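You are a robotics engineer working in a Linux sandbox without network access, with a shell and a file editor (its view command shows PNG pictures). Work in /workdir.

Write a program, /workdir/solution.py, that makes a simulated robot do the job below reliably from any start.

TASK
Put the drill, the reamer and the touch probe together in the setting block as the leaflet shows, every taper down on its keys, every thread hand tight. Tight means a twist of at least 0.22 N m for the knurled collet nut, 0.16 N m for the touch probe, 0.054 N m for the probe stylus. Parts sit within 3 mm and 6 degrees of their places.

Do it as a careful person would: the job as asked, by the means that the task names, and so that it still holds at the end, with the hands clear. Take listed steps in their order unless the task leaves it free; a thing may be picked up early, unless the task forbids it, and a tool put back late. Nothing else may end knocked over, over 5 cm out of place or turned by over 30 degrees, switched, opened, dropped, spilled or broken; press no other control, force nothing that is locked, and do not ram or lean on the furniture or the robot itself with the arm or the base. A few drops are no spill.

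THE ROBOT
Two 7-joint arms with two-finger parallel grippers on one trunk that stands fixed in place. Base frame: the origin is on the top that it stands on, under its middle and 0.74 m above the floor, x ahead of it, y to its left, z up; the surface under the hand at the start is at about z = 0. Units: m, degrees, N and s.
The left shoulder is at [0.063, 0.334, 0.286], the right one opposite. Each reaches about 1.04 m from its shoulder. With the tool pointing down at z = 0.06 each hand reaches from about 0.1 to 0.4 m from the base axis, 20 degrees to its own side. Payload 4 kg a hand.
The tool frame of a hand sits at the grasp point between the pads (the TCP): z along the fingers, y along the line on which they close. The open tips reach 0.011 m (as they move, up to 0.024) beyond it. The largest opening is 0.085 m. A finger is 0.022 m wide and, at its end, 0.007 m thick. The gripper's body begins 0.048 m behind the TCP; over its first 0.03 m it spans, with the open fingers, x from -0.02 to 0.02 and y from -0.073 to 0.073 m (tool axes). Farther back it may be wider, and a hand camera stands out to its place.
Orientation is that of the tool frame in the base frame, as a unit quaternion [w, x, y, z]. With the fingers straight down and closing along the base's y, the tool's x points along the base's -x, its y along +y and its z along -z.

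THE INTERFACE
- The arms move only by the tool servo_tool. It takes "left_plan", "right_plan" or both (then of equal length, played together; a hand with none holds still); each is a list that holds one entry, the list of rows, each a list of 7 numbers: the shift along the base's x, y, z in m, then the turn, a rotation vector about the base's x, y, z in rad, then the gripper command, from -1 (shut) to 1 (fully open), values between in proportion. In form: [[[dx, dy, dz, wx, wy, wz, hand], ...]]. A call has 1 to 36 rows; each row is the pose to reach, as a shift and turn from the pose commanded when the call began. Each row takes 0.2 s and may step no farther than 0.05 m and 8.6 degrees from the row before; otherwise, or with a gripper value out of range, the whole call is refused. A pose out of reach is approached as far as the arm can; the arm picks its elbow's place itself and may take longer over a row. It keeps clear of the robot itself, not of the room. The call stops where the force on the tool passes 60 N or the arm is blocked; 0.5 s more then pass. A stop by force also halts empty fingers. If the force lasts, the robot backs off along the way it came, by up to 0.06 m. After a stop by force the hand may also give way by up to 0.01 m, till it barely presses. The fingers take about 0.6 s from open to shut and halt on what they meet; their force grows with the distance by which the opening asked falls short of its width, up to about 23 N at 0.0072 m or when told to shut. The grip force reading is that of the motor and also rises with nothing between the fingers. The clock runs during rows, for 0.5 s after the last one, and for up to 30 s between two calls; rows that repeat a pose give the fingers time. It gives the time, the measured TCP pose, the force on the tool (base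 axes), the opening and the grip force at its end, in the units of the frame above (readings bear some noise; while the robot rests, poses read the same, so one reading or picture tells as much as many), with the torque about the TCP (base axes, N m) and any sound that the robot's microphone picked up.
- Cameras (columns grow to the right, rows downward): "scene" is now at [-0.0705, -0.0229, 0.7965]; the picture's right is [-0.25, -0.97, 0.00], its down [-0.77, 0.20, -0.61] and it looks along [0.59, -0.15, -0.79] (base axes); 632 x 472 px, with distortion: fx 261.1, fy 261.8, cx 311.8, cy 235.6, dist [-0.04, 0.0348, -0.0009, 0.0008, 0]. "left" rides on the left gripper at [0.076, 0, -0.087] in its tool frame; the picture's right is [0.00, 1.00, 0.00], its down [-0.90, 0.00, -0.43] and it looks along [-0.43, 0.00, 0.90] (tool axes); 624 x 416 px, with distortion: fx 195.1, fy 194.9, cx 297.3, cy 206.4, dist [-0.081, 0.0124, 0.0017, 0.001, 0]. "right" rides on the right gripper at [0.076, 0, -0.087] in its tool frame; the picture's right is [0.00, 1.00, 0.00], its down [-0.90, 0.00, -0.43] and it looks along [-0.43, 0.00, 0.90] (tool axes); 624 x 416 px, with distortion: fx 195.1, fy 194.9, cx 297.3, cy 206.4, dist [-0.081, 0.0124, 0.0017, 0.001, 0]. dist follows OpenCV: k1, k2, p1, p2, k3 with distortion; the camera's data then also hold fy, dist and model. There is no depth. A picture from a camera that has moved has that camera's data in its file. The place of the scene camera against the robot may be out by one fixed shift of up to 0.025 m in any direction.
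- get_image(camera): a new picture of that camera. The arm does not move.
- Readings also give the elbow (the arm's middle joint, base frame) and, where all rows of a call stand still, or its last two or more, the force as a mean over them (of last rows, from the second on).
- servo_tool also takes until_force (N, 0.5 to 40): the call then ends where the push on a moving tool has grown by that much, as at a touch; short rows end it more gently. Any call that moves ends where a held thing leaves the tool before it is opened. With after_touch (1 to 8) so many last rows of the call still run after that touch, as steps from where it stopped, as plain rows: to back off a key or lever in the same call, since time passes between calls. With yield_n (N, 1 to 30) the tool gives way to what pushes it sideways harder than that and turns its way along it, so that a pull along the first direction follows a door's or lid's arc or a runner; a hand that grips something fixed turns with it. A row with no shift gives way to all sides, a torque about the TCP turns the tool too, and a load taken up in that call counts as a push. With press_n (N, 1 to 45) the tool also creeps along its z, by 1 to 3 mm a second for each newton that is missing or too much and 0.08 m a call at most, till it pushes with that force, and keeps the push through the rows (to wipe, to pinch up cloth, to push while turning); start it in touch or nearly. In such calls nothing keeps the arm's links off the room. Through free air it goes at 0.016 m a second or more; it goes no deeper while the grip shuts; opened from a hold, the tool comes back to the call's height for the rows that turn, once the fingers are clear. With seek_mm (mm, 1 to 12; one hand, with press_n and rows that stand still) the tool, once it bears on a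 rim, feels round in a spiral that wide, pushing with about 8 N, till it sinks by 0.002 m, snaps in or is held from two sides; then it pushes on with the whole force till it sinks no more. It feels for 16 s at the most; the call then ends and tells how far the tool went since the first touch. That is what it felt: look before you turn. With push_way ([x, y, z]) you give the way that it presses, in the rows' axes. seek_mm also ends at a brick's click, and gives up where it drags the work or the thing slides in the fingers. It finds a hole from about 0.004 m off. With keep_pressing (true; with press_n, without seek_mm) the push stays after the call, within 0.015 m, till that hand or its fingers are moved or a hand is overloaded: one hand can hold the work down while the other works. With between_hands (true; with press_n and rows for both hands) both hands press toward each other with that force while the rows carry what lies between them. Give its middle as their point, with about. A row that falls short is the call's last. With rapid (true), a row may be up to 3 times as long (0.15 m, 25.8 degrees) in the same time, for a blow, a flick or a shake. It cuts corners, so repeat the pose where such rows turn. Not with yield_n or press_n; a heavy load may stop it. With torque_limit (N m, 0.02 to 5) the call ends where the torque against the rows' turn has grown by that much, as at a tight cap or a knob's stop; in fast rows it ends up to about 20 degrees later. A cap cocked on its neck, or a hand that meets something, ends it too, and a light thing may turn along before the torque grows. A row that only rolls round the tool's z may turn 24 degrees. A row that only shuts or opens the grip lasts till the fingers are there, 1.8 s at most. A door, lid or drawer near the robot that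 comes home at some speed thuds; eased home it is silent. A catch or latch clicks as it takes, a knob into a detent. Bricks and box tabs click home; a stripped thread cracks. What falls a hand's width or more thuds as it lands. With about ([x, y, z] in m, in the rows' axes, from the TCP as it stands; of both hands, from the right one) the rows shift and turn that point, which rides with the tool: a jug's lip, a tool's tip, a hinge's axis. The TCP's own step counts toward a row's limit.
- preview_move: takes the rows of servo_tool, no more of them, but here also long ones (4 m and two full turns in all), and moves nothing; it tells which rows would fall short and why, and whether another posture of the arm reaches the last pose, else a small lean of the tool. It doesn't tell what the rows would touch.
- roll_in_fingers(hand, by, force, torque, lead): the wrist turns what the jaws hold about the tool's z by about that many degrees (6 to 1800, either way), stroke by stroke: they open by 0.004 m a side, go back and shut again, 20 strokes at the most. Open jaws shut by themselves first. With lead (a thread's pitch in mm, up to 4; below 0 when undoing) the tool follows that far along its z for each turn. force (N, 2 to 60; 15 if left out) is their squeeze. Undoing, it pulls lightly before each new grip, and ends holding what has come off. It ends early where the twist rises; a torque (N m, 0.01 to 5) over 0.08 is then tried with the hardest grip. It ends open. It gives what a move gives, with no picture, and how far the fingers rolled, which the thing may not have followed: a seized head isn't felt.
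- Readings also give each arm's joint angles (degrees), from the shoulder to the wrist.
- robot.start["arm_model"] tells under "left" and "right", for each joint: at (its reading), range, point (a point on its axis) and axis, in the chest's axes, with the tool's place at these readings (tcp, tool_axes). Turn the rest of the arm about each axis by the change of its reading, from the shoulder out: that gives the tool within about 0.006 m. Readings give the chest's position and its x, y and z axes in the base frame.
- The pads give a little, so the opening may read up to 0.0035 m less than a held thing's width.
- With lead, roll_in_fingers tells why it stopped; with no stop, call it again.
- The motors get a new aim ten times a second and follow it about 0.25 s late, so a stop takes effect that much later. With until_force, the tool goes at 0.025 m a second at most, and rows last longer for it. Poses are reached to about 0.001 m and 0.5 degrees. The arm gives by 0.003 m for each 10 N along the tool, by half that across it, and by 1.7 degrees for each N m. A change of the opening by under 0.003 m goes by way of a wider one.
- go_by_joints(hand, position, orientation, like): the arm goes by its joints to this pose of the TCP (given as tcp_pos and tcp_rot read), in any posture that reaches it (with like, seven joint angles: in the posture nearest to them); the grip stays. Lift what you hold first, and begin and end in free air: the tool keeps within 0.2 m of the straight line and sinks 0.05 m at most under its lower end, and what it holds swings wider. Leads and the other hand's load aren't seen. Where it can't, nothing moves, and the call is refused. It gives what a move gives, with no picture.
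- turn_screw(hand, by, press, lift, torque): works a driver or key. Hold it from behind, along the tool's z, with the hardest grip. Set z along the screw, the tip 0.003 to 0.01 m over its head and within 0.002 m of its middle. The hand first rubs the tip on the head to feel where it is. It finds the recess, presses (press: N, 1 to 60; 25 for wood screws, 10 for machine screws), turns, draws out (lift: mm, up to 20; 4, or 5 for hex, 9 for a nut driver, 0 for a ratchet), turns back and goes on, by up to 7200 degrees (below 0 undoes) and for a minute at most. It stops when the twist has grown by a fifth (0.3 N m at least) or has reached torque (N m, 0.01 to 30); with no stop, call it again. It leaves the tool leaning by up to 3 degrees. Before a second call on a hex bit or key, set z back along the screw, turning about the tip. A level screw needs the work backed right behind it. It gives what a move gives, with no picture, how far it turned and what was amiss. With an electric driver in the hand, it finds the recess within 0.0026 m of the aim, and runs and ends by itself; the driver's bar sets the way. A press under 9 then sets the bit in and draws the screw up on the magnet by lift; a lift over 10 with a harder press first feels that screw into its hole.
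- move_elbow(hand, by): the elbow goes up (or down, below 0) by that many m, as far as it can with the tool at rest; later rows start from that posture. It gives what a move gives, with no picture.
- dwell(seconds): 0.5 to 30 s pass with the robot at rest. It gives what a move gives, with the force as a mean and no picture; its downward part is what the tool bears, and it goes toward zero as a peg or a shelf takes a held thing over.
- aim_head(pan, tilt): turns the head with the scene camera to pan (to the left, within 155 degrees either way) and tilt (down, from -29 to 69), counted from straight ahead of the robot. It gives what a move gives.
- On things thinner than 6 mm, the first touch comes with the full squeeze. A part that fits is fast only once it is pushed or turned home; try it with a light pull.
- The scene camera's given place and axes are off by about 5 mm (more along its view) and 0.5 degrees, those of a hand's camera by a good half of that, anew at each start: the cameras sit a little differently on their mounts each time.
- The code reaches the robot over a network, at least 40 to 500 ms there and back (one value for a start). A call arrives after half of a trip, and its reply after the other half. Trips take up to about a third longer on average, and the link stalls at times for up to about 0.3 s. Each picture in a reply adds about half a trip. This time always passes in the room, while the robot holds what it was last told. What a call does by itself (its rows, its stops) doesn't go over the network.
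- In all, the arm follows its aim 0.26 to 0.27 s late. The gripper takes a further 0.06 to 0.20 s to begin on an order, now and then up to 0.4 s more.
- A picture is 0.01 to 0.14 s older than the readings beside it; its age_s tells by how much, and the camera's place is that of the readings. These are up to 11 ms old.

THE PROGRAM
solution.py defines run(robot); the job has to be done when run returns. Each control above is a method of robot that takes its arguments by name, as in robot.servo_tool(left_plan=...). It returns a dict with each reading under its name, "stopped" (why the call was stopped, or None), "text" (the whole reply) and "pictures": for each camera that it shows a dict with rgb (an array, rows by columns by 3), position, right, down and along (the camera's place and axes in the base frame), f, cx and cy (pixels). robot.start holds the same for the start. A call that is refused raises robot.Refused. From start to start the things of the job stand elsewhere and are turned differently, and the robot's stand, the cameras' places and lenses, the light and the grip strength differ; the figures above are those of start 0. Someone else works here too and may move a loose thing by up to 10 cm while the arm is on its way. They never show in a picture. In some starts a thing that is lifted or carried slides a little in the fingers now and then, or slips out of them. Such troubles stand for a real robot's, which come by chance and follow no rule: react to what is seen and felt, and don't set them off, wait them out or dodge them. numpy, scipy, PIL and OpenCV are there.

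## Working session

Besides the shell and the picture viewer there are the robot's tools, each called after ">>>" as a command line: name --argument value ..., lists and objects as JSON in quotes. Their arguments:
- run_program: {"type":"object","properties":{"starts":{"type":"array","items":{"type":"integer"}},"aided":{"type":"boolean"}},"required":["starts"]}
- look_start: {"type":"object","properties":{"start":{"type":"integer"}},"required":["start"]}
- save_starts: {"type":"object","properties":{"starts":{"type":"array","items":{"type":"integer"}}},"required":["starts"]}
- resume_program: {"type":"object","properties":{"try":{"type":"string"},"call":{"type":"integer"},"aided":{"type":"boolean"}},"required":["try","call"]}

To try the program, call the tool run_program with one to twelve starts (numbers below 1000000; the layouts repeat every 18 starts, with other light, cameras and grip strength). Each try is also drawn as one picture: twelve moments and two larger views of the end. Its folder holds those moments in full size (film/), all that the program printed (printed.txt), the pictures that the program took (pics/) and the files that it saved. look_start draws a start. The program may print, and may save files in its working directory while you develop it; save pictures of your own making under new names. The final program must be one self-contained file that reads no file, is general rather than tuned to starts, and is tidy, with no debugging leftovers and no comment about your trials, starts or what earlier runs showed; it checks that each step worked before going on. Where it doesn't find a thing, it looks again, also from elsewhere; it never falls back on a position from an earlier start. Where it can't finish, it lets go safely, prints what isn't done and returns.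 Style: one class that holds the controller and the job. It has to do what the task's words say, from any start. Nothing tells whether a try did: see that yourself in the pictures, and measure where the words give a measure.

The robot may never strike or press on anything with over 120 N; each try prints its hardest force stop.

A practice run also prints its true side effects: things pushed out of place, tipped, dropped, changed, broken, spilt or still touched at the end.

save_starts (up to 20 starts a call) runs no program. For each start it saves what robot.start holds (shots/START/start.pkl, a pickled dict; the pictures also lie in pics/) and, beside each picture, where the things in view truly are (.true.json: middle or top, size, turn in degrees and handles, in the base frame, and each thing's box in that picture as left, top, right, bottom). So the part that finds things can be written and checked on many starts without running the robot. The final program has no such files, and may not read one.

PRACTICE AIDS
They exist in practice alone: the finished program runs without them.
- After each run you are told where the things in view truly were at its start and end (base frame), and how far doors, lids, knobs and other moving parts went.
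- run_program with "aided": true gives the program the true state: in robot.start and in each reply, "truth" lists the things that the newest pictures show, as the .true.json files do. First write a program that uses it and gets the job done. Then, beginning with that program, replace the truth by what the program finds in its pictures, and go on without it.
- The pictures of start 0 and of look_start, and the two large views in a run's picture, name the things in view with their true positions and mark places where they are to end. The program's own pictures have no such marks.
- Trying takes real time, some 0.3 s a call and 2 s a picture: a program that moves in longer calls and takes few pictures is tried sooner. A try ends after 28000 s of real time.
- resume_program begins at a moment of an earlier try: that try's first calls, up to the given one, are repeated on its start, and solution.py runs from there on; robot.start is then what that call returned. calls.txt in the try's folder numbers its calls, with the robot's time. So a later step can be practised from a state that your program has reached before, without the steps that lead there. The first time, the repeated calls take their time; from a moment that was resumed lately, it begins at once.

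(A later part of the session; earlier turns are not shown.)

```bash
cd /workdir/dev; cat a_geom.py b_parts.py
```

```text
"""Assembles a drill, a reamer and a touch probe in the setting block."""
from functools import lru_cache, partial
from itertools import product
from types import SimpleNamespace as Thing

import cv2
import numpy as np
from scipy import ndimage
from scipy.optimize import least_squares
from scipy.spatial.transform import Rotation

HANDS = ("left", "right")
OTHER = {"left": "right", "right": "left"}
X, Y, UP = np.eye(3)
DOWN = np.diag([-1.0, 1.0, -1.0])
MM = 0.001
FULL_OPENING = 0.085
CAMERA = np.array([0.076, 0.0, -0.087])


def unit(v):
    return v / np.maximum(np.linalg.norm(v, axis=-1, keepdims=True), 1e-12)


def norm(v):
    return np.linalg.norm(v, axis=-1)


def spin(axis, angle):
    """Rotation matrices about one unit axis, by an angle or an array of angles (rad)."""
    k = np.array([[0, -axis[2], axis[1]], [axis[2], 0, -axis[0]], [-axis[1], axis[0], 0]])
    angle = np.asarray(angle, float)[..., None, None]
    return np.eye(3) + np.sin(angle) * k + (1 - np.cos(angle)) * (k @ k)


def turn(axis, degrees):
    return spin(axis, np.radians(degrees))


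def from_rotvec(w):
    return Rotation.from_rotvec(w).as_matrix()


def to_rotvec(rot):
    return Rotation.from_matrix(rot).as_rotvec()


def heading(degrees):
    return turn(UP, degrees) @ X


def bearing(v):
    return np.degrees(np.arctan2(v[1], v[0]))


def angle_between(a, b):
    return np.degrees(np.arccos(np.clip(np.sum(unit(a) * unit(b), -1), -1, 1)))


def across(axis):
    """Two unit vectors square to an axis; the first is level."""
    a = np.cross(UP, axis)
    a = unit(a) if norm(a) > 1e-6 else X
    return a, np.cross(axis, a)


def swing(a, b):
    """The shortest rotation that takes unit vector a to b."""
    w = np.cross(a, b)
    return spin(unit(w) if norm(w) > 1e-9 else across(a)[0], np.arctan2(norm(w), a @ b))


@lru_cache(None)
def attitudes(tilts):
    """Tool axes that lean from straight down by some angles, to all sides and rolled all round."""
    return np.array([turn(UP, azimuth) @ turn(Y, tilt) @ DOWN @ turn(UP, roll) for tilt in tilts
                     for azimuth in range(0, 360, 30) for roll in ((0, 90, 180, 270) if tilt else (0,))])


def at_height(p, z):
    return np.array([p[0], p[1], z])


def tip_reach(opening):
    """How far the finger tips stand beyond the TCP at an opening."""
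    lean = (opening / 2 - 0.0049) / 0.0572
    return min(0.024, 0.011 + 0.0572 * (np.sqrt(1 - lean ** 2) - 0.754))


def hand_spheres(opening):
    """Gripper, camera and wrist as spheres (x, y, z, radius) in the tool frame."""
    tip, half = tip_reach(opening), opening / 2
    finger = [(x, half + y, tip, 0) for x in (-0.011, 0.011) for y in (0, 0.007)]
    finger += [(x, half + 0.0035, tip - 0.0035, 0.0035) for x in (-0.008, 0, 0.008)]
    finger += [(x, half + 0.0065, tip - z, 0.0067) for x in (-0.0055, 0.0055) for z in (0.011, 0.019, 0.027, 0.035)]
    finger += [(x, half + y, tip - 0.049, 0.0105) for x in (-0.009, 0.009) for y in (0.011, 0.021)]
    knuckle, root = np.array([half + 0.023, tip - 0.05]), np.array([0.062, tip - 0.098])
    finger += [(x, *(knuckle + s * (root - knuckle)), 0.012) for x in (-0.005, 0.005) for s in (0.3, 0.65, 1.0)]
    body = [(0, y, -0.068, 0.021) for y in (-0.022, 0, 0.022)]
    body += [(0, y, -0.09, 0.023) for y in (-0.025, 0.025)]
    body += [(0, 0, -z, 0.042) for z in (0.125, 0.16, 0.195, 0.23)]
    body += [(0.081, 0, -0.099, 0.025), (0.05, 0, -0.115, 0.018), (-0.045, 0, -0.098, 0.021)]
    body += [(0.06, y, -0.155, 0.023) for y in (-0.028, 0, 0.028)]
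    return np.array(finger + [(x, -y, z, r) for x, y, z, r in finger] + body)


def box(centre, rot, half):
    return ("box", np.asarray(centre, float), rot, np.asarray(half, float))


def rod(a, b, radius):
    a, b = np.asarray(a, float), np.asarray(b, float)
    return ("rod", (a + b) / 2, unit(b - a), np.array([radius, norm(b - a) / 2]))


def solid_distance(solid, points):
    """Signed distance of points from a box or a cylinder."""
    kind, centre, frame, half = solid
    d = points - centre
    if kind == "box":
        out = np.abs(d @ frame) - half
    else:
        h = d @ frame
        out = np.stack([np.sqrt(np.maximum(np.sum(d * d, -1) - h * h, 0)), np.abs(h)], -1) - half
    return norm(np.maximum(out, 0)) + np.minimum(out.max(-1), 0)


def clearance(spheres, solids, limit=0.06):
    """Least gap, up to a limit, between each set of spheres (..., n, 4) and the solids."""
    flat = spheres.reshape(-1, 4)
    gap = np.full(len(flat), limit)
    for solid in solids:
        reach = norm(solid[3]) + limit + flat[:, 3]
        d = flat[:, :3] - solid[1]
        near = np.flatnonzero(np.einsum("ij,ij->i", d, d) < reach * reach)
        if len(near):
            gap[near] = np.minimum(gap[near], solid_distance(solid, flat[near, :3]) - flat[near, 3])
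    return gap.reshape(spheres.shape[:-1]).min(-1)


def placed(spheres, pos, rot):
    """Spheres of the tool frame carried to one or many poses."""
    centres = np.einsum("...ij,nj->...ni", rot, spheres[:, :3]) + np.asarray(pos)[..., None, :]
    return np.concatenate([centres, np.broadcast_to(spheres[:, 3:], centres.shape[:-1] + (1,))], -1)


# ---------------------------------------------------------------- arm kinematics

def forward(arm, q):
    """Joint points, joint axes, TCP and tool axes for joint angles (..., 7) in rad."""
    q = np.asarray(q, float) - arm.at
    rot, shift = np.broadcast_to(np.eye(3), q.shape[:-1] + (3, 3)), np.zeros(q.shape[:-1] + (3,))
    points, axes = [], []
    for i in range(7):
        points.append(rot @ arm.points[i] + shift)
        axes.append(rot @ arm.axes[i])
        rot = rot @ spin(arm.axes[i], q[..., i])
        shift = points[-1] - rot @ arm.points[i]
    return np.stack(points, -2), np.stack(axes, -2), rot @ arm.tcp + shift, rot @ arm.tool


def make_arm(model, chest):
    arm = Thing(at=np.radians(model["at"]), limits=np.radians(model["range"]), points=model["point"] + chest,
                axes=unit(np.array(model["axis"])), tcp=model["tcp"] + chest,
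                tool=Rotation.from_matrix(np.transpose(model["tool_axes"])).as_matrix())
    arm.points, arm.axes, arm.tcp, arm.tool = forward(arm, np.zeros(7))
    arm.at = np.zeros(7)
    arm.limits[2], arm.limits[5, 0] = np.radians([-125, 125]), np.radians(5)
    arm.signs = np.sign(arm.axes.sum(1))
    arm.shoulder = at_height(arm.points[0], arm.points[1, 2])
    arm.upper, arm.fore, arm.hand = np.diff([*arm.points[[1, 3, 5], 2], arm.tcp[2]])
    return arm


def refine(arm, q, pos, rot, steps=4):
    """Newton steps from joint angles q toward a tool pose; returns the angles and what is missing."""
    for step in range(steps + 1):
        points, axes, tcp, tool = forward(arm, q)
        twist = np.cross(np.swapaxes(tool, -1, -2), np.swapaxes(rot, -1, -2)).sum(-2) / 2
        error = np.concatenate([pos - tcp, 0.2 * twist], -1)
        if step < steps:
            jac = np.concatenate([np.cross(axes, tcp[..., None, :] - points), 0.2 * axes], -1)
            square = np.swapaxes(jac, -1, -2) @ jac + 1e-5 * np.eye(6)
            q = q + np.clip((jac @ np.linalg.solve(square, error[..., None]))[..., 0], -0.4, 0.4)
    return q, norm(error)


def postures(arm, pos, rot, swivels):
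    """Rough joint angles (poses, postures, 7) for tool poses, with the elbow swivelled by each of some angles."""
    def euler(r, sign):
        return np.stack([np.arctan2(sign * r[..., 1, 2], sign * r[..., 0, 2]),
                         sign * np.arccos(np.clip(r[..., 2, 2], -1, 1)),
                         np.arctan2(sign * r[..., 2, 1], -sign * r[..., 2, 0])], -1)

    line = pos - arm.hand * rot[:, :, 2] - arm.shoulder
    span, line = norm(line), unit(line)
    bend = np.arccos(np.clip((span ** 2 - arm.upper ** 2 - arm.fore ** 2) / (2 * arm.upper * arm.fore), -1, 1))
    rise = np.arctan2(arm.fore * np.sin(bend), arm.upper + arm.fore * np.cos(bend))[:, None, None]
    side = unit(np.cross(UP, line))[:, None]
    top = np.cross(line[:, None], side)
    swivels = np.radians(swivels)[None, :, None]
    out = np.cos(swivels) * top + np.sin(swivels) * side
    upper = np.cos(rise) * line[:, None] + np.sin(rise) * out
    hinge = np.cross(out, line[:, None])
    frame = np.stack([np.cross(hinge, upper), hinge, upper], -1)
    wrist = np.swapaxes(frame @ spin(Y, bend)[:, None], -1, -2) @ (rot @ arm.tool.T)[:, None]
    bends = np.broadcast_to(bend[:, None, None], frame.shape[:2] + (1,))
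    return np.concatenate([np.concatenate([euler(frame, s), bends, euler(wrist, arm.signs[5])], -1)
                           for s in (1, -1)], 1) * arm.signs


def limit_room(arm, q):
    return np.minimum(q - arm.limits[:, 0], arm.limits[:, 1] - q)


def effort(a, b):
    """How far apart two postures are; the big joints count most."""
    return norm((b - a) * (1, 1, 0.8, 0.8, 0.5, 0.5, 0.35))


def link_spheres(points):
    """Upper arm, forearm and wrist as spheres, from the joint points."""
    rows = []
    for a, b, radius, count in ((1, 3, 0.056, 8), (3, 5, 0.05, 7), (5, 6, 0.046, 3)):
        for s in np.linspace(0, 1, count) if a < 5 else (0.25, 0.5):
            centre = points[..., a, :] * (1 - s) + points[..., b, :] * s
            rows.append(np.concatenate([centre, np.full(centre.shape[:-1] + (1,), radius)], -1))
    return np.stack(rows, -2)


# ---------------------------------------------------------------- the things of the job

BLACK, WHITE, RED, ORANGE, GOLD, TEAL, STEEL = range(7)

# Round things: (height, radius, colour up to the next point) in mm, along the axis as they stand in the end.
TAPER = [(-64, 0, STEEL), (-64, 3.5, STEEL), (-62, 5.3, STEEL), (-58, 5.3, STEEL), (-56, 3.5, STEEL), (-51, 3.5, STEEL),
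         (-51, 6.5, STEEL), (-47, 6.5, STEEL), (-47, 8.8, STEEL)]
FLANGE = [(0, 15.8), (0, 23), (10.5, 23), (12.5, 19.5), (14.5, 19.5), (16.5, 23), (21, 23)]
PROFILES = {
    "chuck": TAPER + [(h, r, BLACK) for h, r in FLANGE]
             + [(21, 16, BLACK), (31, 16, STEEL), (43, 16, STEEL), (43, 15.6, STEEL), (54, 15.6, STEEL), (54, 12.5, STEEL),
                (29, 9.5, STEEL), (29, 0, STEEL)],
    "shank": TAPER + [(h, r, STEEL) for h, r in FLANGE]
             + [(21, 16, STEEL), (30, 16, STEEL), (30, 6, STEEL), (43, 6, STEEL), (43, 0, STEEL)],
    "collet": [(0, 5.3, STEEL), (0, 9.6, STEEL), (26, 12.5, STEEL), (31, 12.5, STEEL), (34, 11.6, STEEL), (34, 5.6, BLACK)],
    "nut": [(0, 16.5, BLACK), (0, 21.5, BLACK), (22, 21.5, BLACK), (22, 20.5, BLACK), (27, 20.5, BLACK), (27, 9, BLACK),
            (23, 9, BLACK), (23, 16.5, BLACK)],
    "probe": [(14, 0, BLACK), (14, 6, BLACK), (0, 6, BLACK), (0, 22, BLACK), (14, 22, RED), (26, 22, WHITE), (28, 22, WHITE),
              (34, 15.5, WHITE), (34, 7.8, STEEL), (42, 7.8, STEEL), (42, 2.4, BLACK), (35, 2.4, BLACK), (35, 0, BLACK)],
    "drill": [(0, 0, GOLD), (0, 5, GOLD), (86, 5, GOLD), (89, 0, GOLD)],
    "reamer": [(0, 0, STEEL), (0, 5, STEEL), (44, 5, STEEL), (46, 4.6, STEEL), (76, 4.6, STEEL), (76, 0, STEEL)],
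    "stylus": [(0, 0, STEEL), (0, 2, STEEL), (6, 2, STEEL), (6, 6.3, STEEL), (20, 6.3, STEEL), (20, 1.7, STEEL),
               (48.5, 1.7, RED), (50, 3.1, RED), (52.7, 3.1, RED), (54.5, 1, RED), (54.5, 0, RED)],
    "socket": [(12, 0, STEEL), (12, 26.6, STEEL), (77.7, 26.6, STEEL), (77.7, 16.8, STEEL), (30, 9.5, STEEL), (30, 0, STEEL)],
    "cup": [(8, 0, RED), (8, 26.6, RED), (74, 26.6, RED), (74, 16.3, RED), (28, 10, RED), (28, 0, RED)],
}

# The same as cylinders (from, to, radius), for keeping clear of them.
HULLS = {
    "chuck": [(-64, -47, 6.5), (-47, -30, 11.3), (-30, -15, 13.5), (-15, 0, 15.8), (0, 21, 23), (21, 54, 16)],
    "shank": [(-64, -47, 6.5), (-47, -30, 11.3), (-30, -15, 13.5), (-15, 0, 15.8), (0, 21, 23), (21, 30, 16), (30, 43, 6)],
    "collet": [(0, 34, 12.5)],
    "nut": [(0, 27, 21.5)],
    "probe": [(0, 31, 22), (31, 42, 8)],
    "drill": [(0, 89, 5)],
    "reamer": [(0, 76, 5)],
    "stylus": [(0, 6, 2), (6, 20, 6.5), (20, 54.5, 3)],
}
HULLS = {kind: np.array(rods) * MM for kind, rods in HULLS.items()}

# How each kind may rest on the bench (the rise of its axis in degrees), and the least score that counts as seeing it.
RESTS = {"chuck": (1, 15, -90), "nut": (90, -90, 0), "probe": (90, 0, -44), "shank": (0, 16), "collet": (90, -90, 7),
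         "drill": (0, 90), "reamer": (0, 90), "stylus": (0, -8)}
LEANS = (-72, -22, -12, 12, 22, 72)
LEAST = {"chuck": 0.15, "nut": 0.28, "probe": 0.22, "shank": 0.075, "collet": 0.12, "drill": 0.2, "reamer": 0.12, "stylus": 0.12}

# What stays hidden of a part in its seat or in its hole of the board: all below this height on its axis.
SUNK = {"chuck": -0.001, "shank": -0.001, "collet": 0.025, "drill": 0.034, "reamer": 0.034, "nut": -0.001, "probe": -0.001,
        "stylus": 0.005}

# Heights over the bench of a part's origin: clear of what it goes on, on the rim of that, surely in or on, and home.
# Then the play that it has there.
SEATS = {kind: Thing(clear=clear, rim=rim, entered=entered, home=home, play=play)
         for kinds, clear, rim, entered, home, play in (
             (("chuck", "shank"), 0.152, 0.142, 0.11, 0.078, 0.003), (("collet",), 0.136, 0.132, 0.121, 0.108, 0.0025),
             (("drill", "reamer"), 0.146, 0.142, 0.128, 0.108, 0.0012), (("nut",), 0.203, 0.132, 0.1275, 0.12, 0.0012),
             (("probe",), 0.125, 0.121, 0.116, 0.108, 0.0016), (("stylus",), 0.154, 0.1505, 0.1486, 0.1445, 0.0011))
         for kind in kinds}

# Where to feel for a seat, in steps of its play: along the pads, where a part may have slid or swung, and across them.
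# The second place is one on the rim, which tells how far the part stands out of the fingers.
PECKS = np.array([(0, 0), (0, 3)] + sorted(((i + j % 2 / 2, 0.87 * j) for i in range(-5, 6) for j in range(-2, 3)),
                                             key=lambda peck: np.hypot(0.4 * peck[0], peck[1]))[:27])

# Pitch (mm) and the twist (N m) to tighten with, well over what the task asks for.
THREADS = {"nut": (1.5, 0.4), "probe": (1.5, 0.33), "stylus": (0.7, 0.11)}

# Where to hold: height on the axis, width, reach of the tips past that point, how firm that is, and the angles of the
# hand to the axis, best first. A weak grip may sag and serves to move a part aside; a slight one only to pull it along.
FIRM, WEAK, SLIGHT = range(3)
ASLANT = (0, 20, 35, 48, 60, 75, 90, 120, 135)
STEEP = (75, 60, 48, 90, 120, 135)
ACROSS = (90, 75, 110, 55, 130, 40, 145)
ON_HOLDER = [(0.012, 0.046, 0.013, FIRM, (55, 45, 65, 75, 35, 90, 110, 130)), (-0.014, 0.03, 0.011, SLIGHT, (90, 110, 130)),
             (-0.034, 0.0245, 0.008, SLIGHT, ACROSS), (-0.057, 0.0106, 0.004, SLIGHT, ACROSS)]
GRIPS = {
    "chuck": ON_HOLDER + [(0.043, 0.0315, 0.011, FIRM, (0,)), (0.038, 0.0318, 0.011, WEAK, (75, 90, 55, 40))],
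    "shank": ON_HOLDER + [(0.026, 0.032, 0.0035, FIRM, (0,)), (0.033, 0.032, 0.011, WEAK, (90, 75))],
    "collet": [(0.03, 0.025, 0.0045, FIRM, (0,)), (0.0295, 0.025, 0.0075, FIRM, ASLANT[2:]),
               (0.016, 0.025, 0.006, WEAK, (135, 120)), (0.02, 0.025, 0.008, WEAK, (90, 160, 180))],
    "drill": [(0.07, 0.01, 0.012, FIRM, ASLANT[:3]), (0.056, 0.01, 0.01, FIRM, STEEP), (0.025, 0.01, 0.01, WEAK, ACROSS),
              (0.08, 0.01, 0.005, SLIGHT, ACROSS), (0.007, 0.01, 0.005, SLIGHT, ACROSS)],
    "reamer": [(0.06, 0.0095, 0.012, FIRM, ASLANT[:3]), (0.054, 0.0095, 0.01, FIRM, STEEP), (0.025, 0.01, 0.01, WEAK, ACROSS),
               (0.069, 0.0095, 0.005, SLIGHT, ACROSS), (0.007, 0.01, 0.005, SLIGHT, ACROSS)],
    "nut": [(0.016, 0.043, 0.006, FIRM, ASLANT), (0.008, 0.043, 0.006, WEAK, (160, 180))],
    "probe": [(0.016, 0.044, 0.008, FIRM, ASLANT), (0.008, 0.044, 0.006, WEAK, (160, 180))],
    "stylus": [(0.015, 0.0128, 0.005, FIRM, ASLANT[:3]), (0.021, 0.0128, 0.005, FIRM, STEEP[:1]),
               (0.018, 0.0128, 0.005, FIRM, STEEP[1:]), (0.045, 0.005, 0.004, SLIGHT, ACROSS)],
}

# The steps of the leaflet: what goes on which socket, counted from the left as seen from the front.
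STEPS = [[("chuck", 0), ("chuck", 1), ("shank", 2)], [("collet", 0), ("collet", 1)], [("drill", 0), ("reamer", 1)],
         [("nut", 0), ("nut", 1)], [("probe", 2)], [("stylus", 2)]]

HOLDERS, CUTTERS, SQUAT = ("chuck", "shank"), ("drill", "reamer"), ("collet", "nut", "probe")
HOVER, LIFT, RELEASE = 0.06, 0.09, 0.014
GRAZE = -0.0015
PATIENCE = 3000
WALL = 0.4
HOLES = (-0.06, 0, 0.06)
HOLE_FLOORS = {"drill": 0.004, "reamer": 0.004, "stylus": 0.016}
SOCKETS = np.array([-0.1, 0, 0.1])
CUPS = np.array([-0.08, 0, 0.08])
LANDMARKS = {"block": [("socket", (x, 0, 0.0777)) for x in SOCKETS], "carrier": [("cup", (0, y, 0.074)) for y in CUPS]}
LEAFLET = turn(X, -28.9)


def part_solids(part):
    return [rod(part.pos + a * part.axis, part.pos + b * part.axis, r) for a, b, r in HULLS[part.kind]]


def part_spheres(kind, pos, axis):
    rows = []
    for a, b, r in HULLS[kind]:
        inset = min(0.7 * r, (b - a) / 2)
        for h in np.linspace(a + inset, b - inset, int((b - a - 2 * inset) / max(r, 0.008)) + 2):
            rows.append((*(pos + h * axis), r))
    return np.array(rows)


def upright(axis):
    return abs(axis[2]) > 0.9999


def has_room(kind, pos, axis, solids):
    """Whether a part could be at a pose without reaching into the solids."""
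    return clearance(part_spheres(kind, pos, axis), solids) > -max(0.003, 0.3 * HULLS[kind][:, 2].max())


def fixture_solids(name, pos, rot):
    """The block, carrier, board or leaflet at a place: its flat foot first, then what stands on it."""
    def slab(centre, half, frame=np.eye(3)):
        return box(pos + rot @ centre, rot @ frame, half)

    def post(x, y, top, radius):
        return rod(pos + rot @ (x, y, 0), pos + rot @ (x, y, top), radius)

    if name == "block":
        return [slab((0, 0, 0.006), (0.15, 0.04, 0.006))] + [post(x, 0, 0.084, 0.0265) for x in SOCKETS]
    if name == "carrier":
        return [slab((0, 0, 0.004), (0.05, 0.115, 0.004))] + [post(0, y, 0.074, 0.0275) for y in CUPS]
    if name == "board":
        return [slab((0, 0, 0.011), (0.05, 0.09, 0.011))]
    return [slab((0, 0, 0.002), (0.214, 0.1, 0.002)), slab((0, -0.023, 0.1325), (0.215, 0.007, 0.155), LEAFLET),
            slab((0, 0.04, 0.1), (0.015, 0.055, 0.1))]


@lru_cache(None)
def grips_of(kind):
    """The ways to hold a kind of part, as its place in the tool frame, cheapest first; a squat one also by its ends."""
    grips = []
    for height, width, depth, hold, tilts in GRIPS[kind]:
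        for rank, tilt in enumerate(tilts):
            for side, shallow in product((1, -1), (0, 0.35, 0.6, 0.8)) if tilt % 180 else [(1, 0)]:
                axis = turn(Y, -side * tilt) @ -UP
                corner = side * shallow * 0.011 * np.sign(90 - tilt)
                point = np.array([corner, 0, tip_reach(width) - (1 - shallow) * depth])
                grip = Thing(kind=kind, pos=point - height * axis, axis=axis, height=height, width=width, tilt=tilt,
                             hold=min(hold + (shallow > 0.5 + 0.2 * (hold == FIRM) and kind in HOLDERS), SLIGHT),
                             cost=0.3 * rank + 4 * shallow + 2 * hold + (tilt > 0 and kind not in HOLDERS))
                if clearance(hand_spheres(width), part_solids(grip)) > -0.002:
                    grips.append(grip)
    for side in (1, -1) if kind in SQUAT else ():
        length = HULLS[kind][-1, 1]
        grips.append(Thing(kind=kind, pos=np.array([0, -side * length / 2, tip_reach(length) - 0.005]), axis=side * Y,
                           height=length / 2, width=length, tilt=90, hold=WEAK, cost=7))
    return sorted(grips, key=lambda grip: grip.cost)


def tool_poses(grip, pos, axis, solids, least, step=15):
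    """The poses of the tool, all round the axis, that hold a part at a pose with a grip and keep off the solids."""
    y = turn(axis, np.arange(0, 360, step)) @ across(axis)[0]
    inner = X if grip.axis[1] else Y
    rot = np.stack([0 * y + axis, y, np.cross(axis, y)], -1) @ np.array([grip.axis, inner, np.cross(grip.axis, inner)])
    pos = pos - rot @ grip.pos
    shut = placed(hand_spheres(grip.width), pos, rot)
    keep = (rot[:, 2, 2] < -0.2) & ((shut[..., 2] - shut[..., 3]).min(-1) > least + 0.0005) & (clearance(shut, solids) > least)
    return pos[keep], rot[keep]


def push_poses(part, ahead, solids):
    """The poses of the tool with its shut fingers close behind a part and off the solids, and what each costs."""
    shut, body, frame = hand_spheres(0), part_spheres(part.kind, part.pos, part.axis), turn(UP, bearing(ahead))
    aside, sink, rot = map(np.array, zip(*product(np.linspace(-0.007, 0.007, 7), (1, 0), frame @ attitudes((0, 20, 40, 60, 75)))))
    pos = part.pos + middle_of(part.kind) * part.axis + aside[:, None] * frame[:, 1]
    pos -= tip_reach(0) * rot[:, :, 2] * (1, 1, 0)
    fingers = placed(shut[shut[:, 2] > -0.015], pos, rot)
    drop = (fingers[..., 2] - fingers[..., 3]).min(-1) - pos[:, 2] + sink * (sags(part.kind, part.axis).max() - 0.002)
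    apart = (fingers[:, :, None, :3] - drop[:, None, None, None] * UP - body[:, :3]) @ frame
    reach = (fingers[:, :, None, 3] + body[:, 3]) ** 2 - norm(apart[..., 1:]) ** 2
    back = np.where(reach > 0, apart[..., 0] + np.sqrt(np.abs(reach)), -1).max((1, 2)) + 0.003 + 0.15 * body[:, 3].max()
    pos -= drop[:, None] * UP + back[:, None] * ahead
    keep = (reach.max((1, 2)) > 0.003 ** 2) & (clearance(placed(shut, pos, rot), solids, 0.001) > GRAZE)
    return pos[keep], rot[keep], (100 * np.abs(aside) - sink + rot[:, 2, 2])[keep]
```

```bash
cd /workdir/dev; cat c_motion.py
```

```text
Setback = RuntimeError


class Job:
    """The controller and the job."""

    def __init__(self, robot):
        self.robot = robot
        self.state = dict(robot.start)
        chest = np.array(self.state["chest position"])
        self.arms = {h: make_arm(self.state["arm_model"][h], chest) for h in HANDS}
        self.opening = {h: FULL_OPENING for h in HANDS}
        self.held = {h: None for h in HANDS}
        self.random = np.random.default_rng(0)
        self.fixtures = {}
        self.walls = []
        self.unknown = []
        self.parts = [Thing(kind=kind, pos=None, axis=UP, last=None, socket=None, grip=None, tight=False, done=False,
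                            tries=0, rolled=0, askew=False) for step in STEPS for kind, _ in step]
        self.letdowns = []
        self.parked = set()
        self.visited = {h: [self.joints(h)] for h in HANDS}
        self.dead_ends = {h: [] for h in HANDS}
        self.trunk = [rod((0, 0, 0), (0, 0, 0.065), 0.052), box((-0.045, 0, 0.075), np.eye(3), (0.12, 0.028, 0.018)),
                      rod((-0.03, 0, 0.09), (-0.16, 0, 0.8), 0.03), rod((-0.16, 0, 0.72), (-0.16, 0, 1.0), 0.13)]
        self.mounts = {camera: np.zeros(6) for camera in (*HANDS, "scene")}
        self.places = {}
        self.active = HANDS[0]
        self.work = np.array([0.3, 0, 0])

    # ------------------------------------------------------------ readings and plain moves

    def call(self, name, **arguments):
        reply = getattr(self.robot, name)(**arguments)
        self.state.update(reply)
        return reply

    def pose(self, hand):
        w, x, y, z = self.state[hand + "_tcp_rot"]
        return np.array(self.state[hand + "_tcp_pos"]), Rotation.from_quat([x, y, z, w]).as_matrix()

    def joints(self, hand):
        return np.radians(self.state[hand + "_joint angles"])

    def gap(self, hand):
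        return self.state[hand + "_opening"]

    def play(self, hand, rows, **options):
        """Plays rows of (shift, turn) with the present grip."""
        grip = float(np.clip(2 * self.opening[hand] / FULL_OPENING - 1, -1, 1))
        plan = [[*map(float, shift), *map(float, twist), grip] for shift, twist in rows]
        return self.call("servo_tool", **{hand + "_plan": [plan]}, **options)

    def shift(self, hand, by, twist=np.zeros(3), step=0.03, turn_step=7.0, rest=0, **options):
        count = int(np.clip(np.ceil(max(norm(by) / step, np.degrees(norm(twist)) / turn_step)), 1, 36 - rest))
        shares = [min(1, (i + 1) / count) for i in range(count + rest)]
        return self.play(hand, [(s * by, s * twist) for s in shares], **options)

    def line(self, hand, pos, rot=None, **options):
        here, facing = self.pose(hand)
        return self.shift(hand, pos - here, np.zeros(3) if rot is None else to_rotvec(rot @ facing.T), **options)

    def fingers(self, hand, opening):
        self.opening[hand] = min(opening, FULL_OPENING)
        return self.shift(hand, np.zeros(3), rest=1)

    # ------------------------------------------------------------ room for the arms

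    def fixed(self, without=()):
        return [solid for name, group in self.fixtures.items() if name not in without for solid in group]

    def things(self, without=()):
        """The solids on the bench."""
        solids = self.fixed(without)
        for part in self.parts:
            if part.pos is not None and not any(part is p for p in (*without, *self.held.values())):
                solids += part_solids(part)
        return solids

    def feet(self, radius):
        return [rod(at_height(arm.shoulder, 0), arm.shoulder, radius) for arm in self.arms.values()]

    def carried(self, hand):
        """What the hand holds, as spheres in the tool frame."""
        part = self.held[hand]
        return np.zeros((0, 4)) if part is None else part_spheres(part.kind, part.grip.pos, part.grip.axis)

    def arm_solids(self, hand):
        points, _, pos, rot = forward(self.arms[hand], self.joints(hand))
        solids = [rod(at_height(points[0], 0), at_height(points[0], 0.34), 0.055)]
        for a, b, radius in ((points[1], points[3], 0.056), (points[3], points[5], 0.05)):
            solids.append(rod(a - radius * unit(b - a), b + radius * unit(b - a), radius))
        solids.append(rod(points[5], points[6], 0.046))
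        solids.append(box(pos + rot @ (0.02, 0, -0.125), rot, (0.08, 0.05, 0.045)))
        solids.append(box(pos + rot @ (0, 0, -0.04), rot, (0.022, 0.075, 0.064)))
        for *centre, radius in placed(self.carried(hand), pos, rot):
            solids.append(box(centre, np.eye(3), (radius, radius, radius)))
        return solids

    def room(self, hand, q, solids, opening=None, load=None, alone=False):
        """How much room (m) the arm has in each posture, beyond its links' allowances; alone: the other arm will make way."""
        points, _, pos, rot = forward(self.arms[hand], q)
        tool = hand_spheres(self.gap(hand) if opening is None else opening)
        tool = placed(np.concatenate([tool, self.carried(hand) if load is None else load]), pos, rot)
        links, solids = link_spheres(points), solids + self.unknown
        robot = self.trunk + self.arm_solids(OTHER[hand])[:1 if alone and OTHER[hand] not in self.parked else None]
        foot = self.arms[hand].shoulder
        own = [rod(at_height(foot, 0), at_height(foot, 0.34), 0.055)]
        upper = tool[..., :, None, :3] - links[..., None, :8, :3]
        gaps = [clearance(tool, solids + self.walls), (tool[..., 2] - tool[..., 3]).min(-1) + 0.001,
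                clearance(tool, robot[:2] + own) - 0.008, clearance(tool, robot[2:]) - 0.02,
                (norm(upper) - tool[..., 3:] - 0.056).min((-1, -2)) - 0.015,
                clearance(links[..., 2:, :], solids) - 0.012, (links[..., 2] - links[..., 3]).min(-1) - 0.015,
                clearance(links, robot + self.walls, 0.09) - 0.022, clearance(links[..., 11:, :], own) - 0.01]
        return np.min(gaps, 0)

    def awkwardness(self, hand, q):
        """A cost for postures near the ends of the joints, near a straight wrist or with the elbow out."""
        arm = self.arms[hand]
        points = forward(arm, q)[0]
        line = unit(points[..., 5, :] - arm.shoulder)
        lean = np.sum((points[..., 3, :] - arm.shoulder) * unit(np.cross(UP, line)), -1)
        ends = np.maximum(1 - limit_room(arm, q) / np.radians([30, 20, 60, 12, 60, 20, 35]), 0)
        return 2 * np.sum(ends ** 2, -1) + 12 * lean ** 2

    def track(self, hand, q, poses):
        """Follows tool poses from postures q; returns the postures on the way and which starts get through."""
        arm, way, good = self.arms[hand], [], True
        for pos, rot in poses:
            q, error = refine(arm, q, pos, rot, 2)
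            good = good & (error < 0.0015) & (limit_room(arm, q).min(-1) > np.radians(3))
            way.append(q)
        return np.stack(way, -2), good

    def solutions(self, hand, pos, rot, swivels=(-50, -25, 0, 25, 50)):
        """Joint angles for many tool poses: the angles, and the index of the pose that each belongs to."""
        arm = self.arms[hand]
        q = postures(arm, pos, rot, np.array(swivels, float))
        index = np.repeat(np.arange(len(pos)), q.shape[1])
        q = q.reshape(-1, 7)
        keep = limit_room(arm, q).min(-1) > 0
        q, error = refine(arm, q[keep], pos[index[keep]], rot[index[keep]], 3)
        good = (error < 0.001) & (limit_room(arm, q).min(-1) > np.radians(4))
        return q[good], index[keep][good]

    def choose(self, hand, chains, costs, solids, least=0.002, start=None, **body):
        """Picks the best of several chains of tool poses, each (pos (n, 3), rot (n, 3, 3)) of one length.

        Returns its cost, its index and the postures at its first and last pose, or None."""
        if not len(chains):
            return None
        pos, rot = np.array([c[0] for c in chains]), np.array([c[1] for c in chains])
        start = self.joints(hand) if start is None else start
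        q, index = self.solutions(hand, pos[:, 0], rot[:, 0])
        near, error = refine(self.arms[hand], np.tile(start, (len(pos), 1)), pos[:, 0], rot[:, 0], 8)
        q, index = np.concatenate([q, near[error < 0.001]]), np.concatenate([index, np.flatnonzero(error < 0.001)])
        if not len(q):
            return None
        way, good = self.track(hand, q, [(pos[index, i], rot[index, i]) for i in range(pos.shape[1])])
        way, index = way[good], index[good]
        cost = np.asarray(costs)[index] + self.awkwardness(hand, way).max(-1)
        cost += 0.3 * np.abs(way[:, 0] - start).max(-1) + 0.05 * np.abs(way[:, 0] - start).sum(-1)
        cost += sum(3 * ramp(effort(way[:, 0], end), 1.2, 0.5) for end in self.dead_ends[hand][-6:])
        order = np.argsort(cost)[:480]
        for first in range(0, len(order), 40):
            some = order[first:first + 40]
            free = self.room(hand, way[some], solids, **body).min(-1) > least
            if free.any():
                best = some[np.argmax(free)]
                return Thing(cost=cost[best], index=index[best], first=way[best, 0], last=way[best, -1])
        return None

    # ------------------------------------------------------------ free moves

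    def route(self, hand, goal, solids):
        """Postures that lead to the goal with room to spare, joined by straight runs of the joints; none if it finds no way.

        Ways grow from both ends, first upward and then at random, till two of them can be joined."""
        def free(a, b):
            """The share of each run from postures a to postures b that comes before anything is too near."""
            shares = (1 - np.cos(np.linspace(0, np.pi, int(effort(a, b).max() / 0.045) + 5))) / 2
            q = a + np.multiply.outer(shares, b - a)
            away = norm(forward(arm, q)[2][..., None, :] - end_pos)
            need = np.minimum(margin, (np.minimum(end_room, 0.01) - 0.002 + 5 * margin * away).min(-1))
            return shares[np.cumprod(self.room(hand, q[1:], solids) >= need[1:], 0).sum(0)]

        def grow(ways, first):
            tips = np.array([way[-1] for way in ways])
            if first:
                roots, rises = np.zeros(4, int), np.outer((0.04, 0.09, 0.16, 0.25), UP)
                aims = refine(arm, tips[roots], forward(arm, tips)[2] + rises, forward(arm, tips[roots])[3])[0]
            else:
                aims = ends[0] + self.random.uniform(-0.3, 1.3, (10, 7)) * (ends[1] - ends[0])
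                aims += self.random.normal(0, 0.45, (10, 7))
                aims = np.concatenate([aims, self.random.permutation(self.visited[hand][-8:])[:2]])
                some = self.random.integers(len(tips), size=8)
                roots = np.concatenate([effort(tips, aims[:, None]).argmin(1), some])
                _, _, pos, rot = forward(arm, tips[some])
                pos = pos + self.random.normal(0, 0.06, (8, 3)) + 0.04 * UP
                rot = from_rotvec(self.random.normal(0, 0.2, (8, 3))) @ rot
                aims = np.concatenate([aims, refine(arm, tips[some], pos, rot)[0]])
            steps = np.clip(aims, arm.limits[:, 0] + 0.08, arm.limits[:, 1] - 0.08) - tips[roots]
            steps *= np.minimum(1, 1.1 / (effort(0, steps) + 1e-6))[:, None]
            shares = free(tips[roots], tips[roots] + steps)
            ways += [ways[root] + [tips[root] + (1 if share == 1 else 0.7 * share) * step]
                     for root, share, step in zip(roots, shares, steps) if share * effort(0, step) > 0.06]

        def detours(ways):
            """A cost for ways with many turns, and for those that carry a part high."""
            heights = forward(arm, [way[-1] for way in ways])[2][:, 2]
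            return 0.1 * np.array([len(way) for way in ways]) + 3 * heights * (self.held[hand] is not None)

        arm, ends = self.arms[hand], np.array([self.joints(hand), goal])
        end_room, end_pos = self.room(hand, ends, solids), forward(arm, ends)[2]
        out, back, tried = [[ends[0]]], [[goal]], set()
        for attempt in range(70):
            margin = 0.02 if attempt < 8 else 0.008
            cost = effort(np.array([way[-1] for way in out])[:, None], np.array([way[-1] for way in back]))
            cost += np.add.outer(detours(out), detours(back))
            for pair in tried:
                cost[pair] = np.inf
            for _ in range(min(8, cost.size - len(tried))):
                a, b = np.unravel_index(cost.argmin(), cost.shape)
                if free(out[a][-1], back[b][-1]) == 1:
                    way, short = out[a] + back[b][::-1], []
                    while len(way) > 1:
                        way = way[next((i for i in range(len(way) - 1, 1, -1) if free(way[0], way[i]) == 1), 1):]
                        short.append(way[0])
                    return short
                tried.add((a, b))
                cost[a] += 0.3
                cost[:, b] += 0.3
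                cost[a, b] = np.inf
            grow(out, attempt == 0)
            grow(back, attempt == 0)
        self.dead_ends[hand].append(goal)
        print("   no way", hand, np.degrees(ends).round(), end_room)  # DEBUG
        return []

    def run_joints(self, hand, goal):
        """One straight run of the joints: as tool rows where the arm follows by itself, else by its joints."""
        arm, start = self.arms[hand], self.joints(hand)
        fine = np.linspace(start, goal, 60)
        _, _, arc, rot = forward(arm, fine)
        pace = max(norm(np.diff(arc, axis=0)).max() / 0.038, np.abs(fine[1] - fine[0]).max() / 0.16,
                   norm(to_rotvec(rot[1:] @ np.swapaxes(rot[:-1], 1, 2))).max() / 0.13)
        count = int(np.ceil(59 * pace)) + 1
        _, _, pos, rot = forward(arm, np.linspace(start, goal, count + 1)[1:])
        way, good = self.track(hand, start, zip(pos, rot))
        here, facing = self.pose(hand)
        twists = to_rotvec(rot @ facing.T)
        if (count < 35 and good and np.abs(way[-1] - goal).max() < 0.25 and limit_room(arm, way).min() > 0.15
                and norm(twists).max() < 2.8 and norm(np.diff(twists, axis=0, prepend=[np.zeros(3)])).max() < 0.149):
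            rows = list(zip(pos - here, twists))
            self.unhindered(hand, self.play(hand, rows + rows[-1:]))
            if np.abs(self.joints(hand) - goal).max() < 0.3 and norm(self.pose(hand)[0] - pos[-1]) < 0.008:
                return
        elif (norm(arc - np.linspace(arc[0], arc[-1], 60)).max() > 0.13
              or arc[:, 2].min() < arc[[0, -1], 2].min() - 0.03):
            self.run_joints(hand, (start + goal) / 2)
            self.run_joints(hand, goal)
            return
        x, y, z, w = map(float, Rotation.from_matrix(rot[-1]).as_quat())
        try:
            self.unhindered(hand, self.call("go_by_joints", hand=hand, position=pos[-1].tolist(),
                                            orientation=[w, x, y, z], like=np.degrees(goal).tolist()))
        except self.robot.Refused as refusal:
            if np.abs(goal - self.joints(hand)).max() < 0.4:
                raise Setback(f"the {hand} arm refuses: {refusal}") from None
            self.run_joints(hand, (self.joints(hand) + goal) / 2)
            self.run_joints(hand, goal)

    def unhindered(self, hand, reply):
        if reply["stopped"]:
            raise Setback(f"the {hand} arm stopped: {reply['stopped']}")

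    def try_travel(self, hand, goal):
        way = self.route(hand, goal, self.things())
        for posture in way:
            self.parked.discard(hand)
            self.visited[hand].append(self.joints(hand))
            self.run_joints(hand, posture)
        return bool(way)

    def travel(self, hand, goal):
        if not self.try_travel(hand, goal):
            raise Setback(f"the {hand} arm finds no way")

    def raised(self, hand):
        """A posture with the arm standing up over its own foot."""
        arm, start = self.arms[hand], self.joints(hand)
        q = np.radians([(base, lean, 0, bend, 0, wrist, np.clip(np.degrees(start[6]), -140, 140))
                        for base in range(-150, 151, 15) for lean in (-12, 0) for bend, wrist in ((25, 30), (40, 70))])
        points, _, pos, _ = forward(arm, q)
        nearest = np.minimum(norm(pos[:, :2] - self.work[:2]), norm(points[:, 5, :2] - self.work[:2]))
        cost = 0.5 * np.abs(q - start).max(-1) - nearest - 2 * pos[:, 2] - 3 * np.minimum(norm(pos[:, :2]), 0.4)
        cost += 9 * ramp(self.room(hand, q, self.things()), 0.038, 0)
        return q[np.argmin(cost)]

    def park(self, hand):
        if hand not in self.parked:
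            self.travel(hand, self.raised(hand))
            self.parked.add(hand)
```

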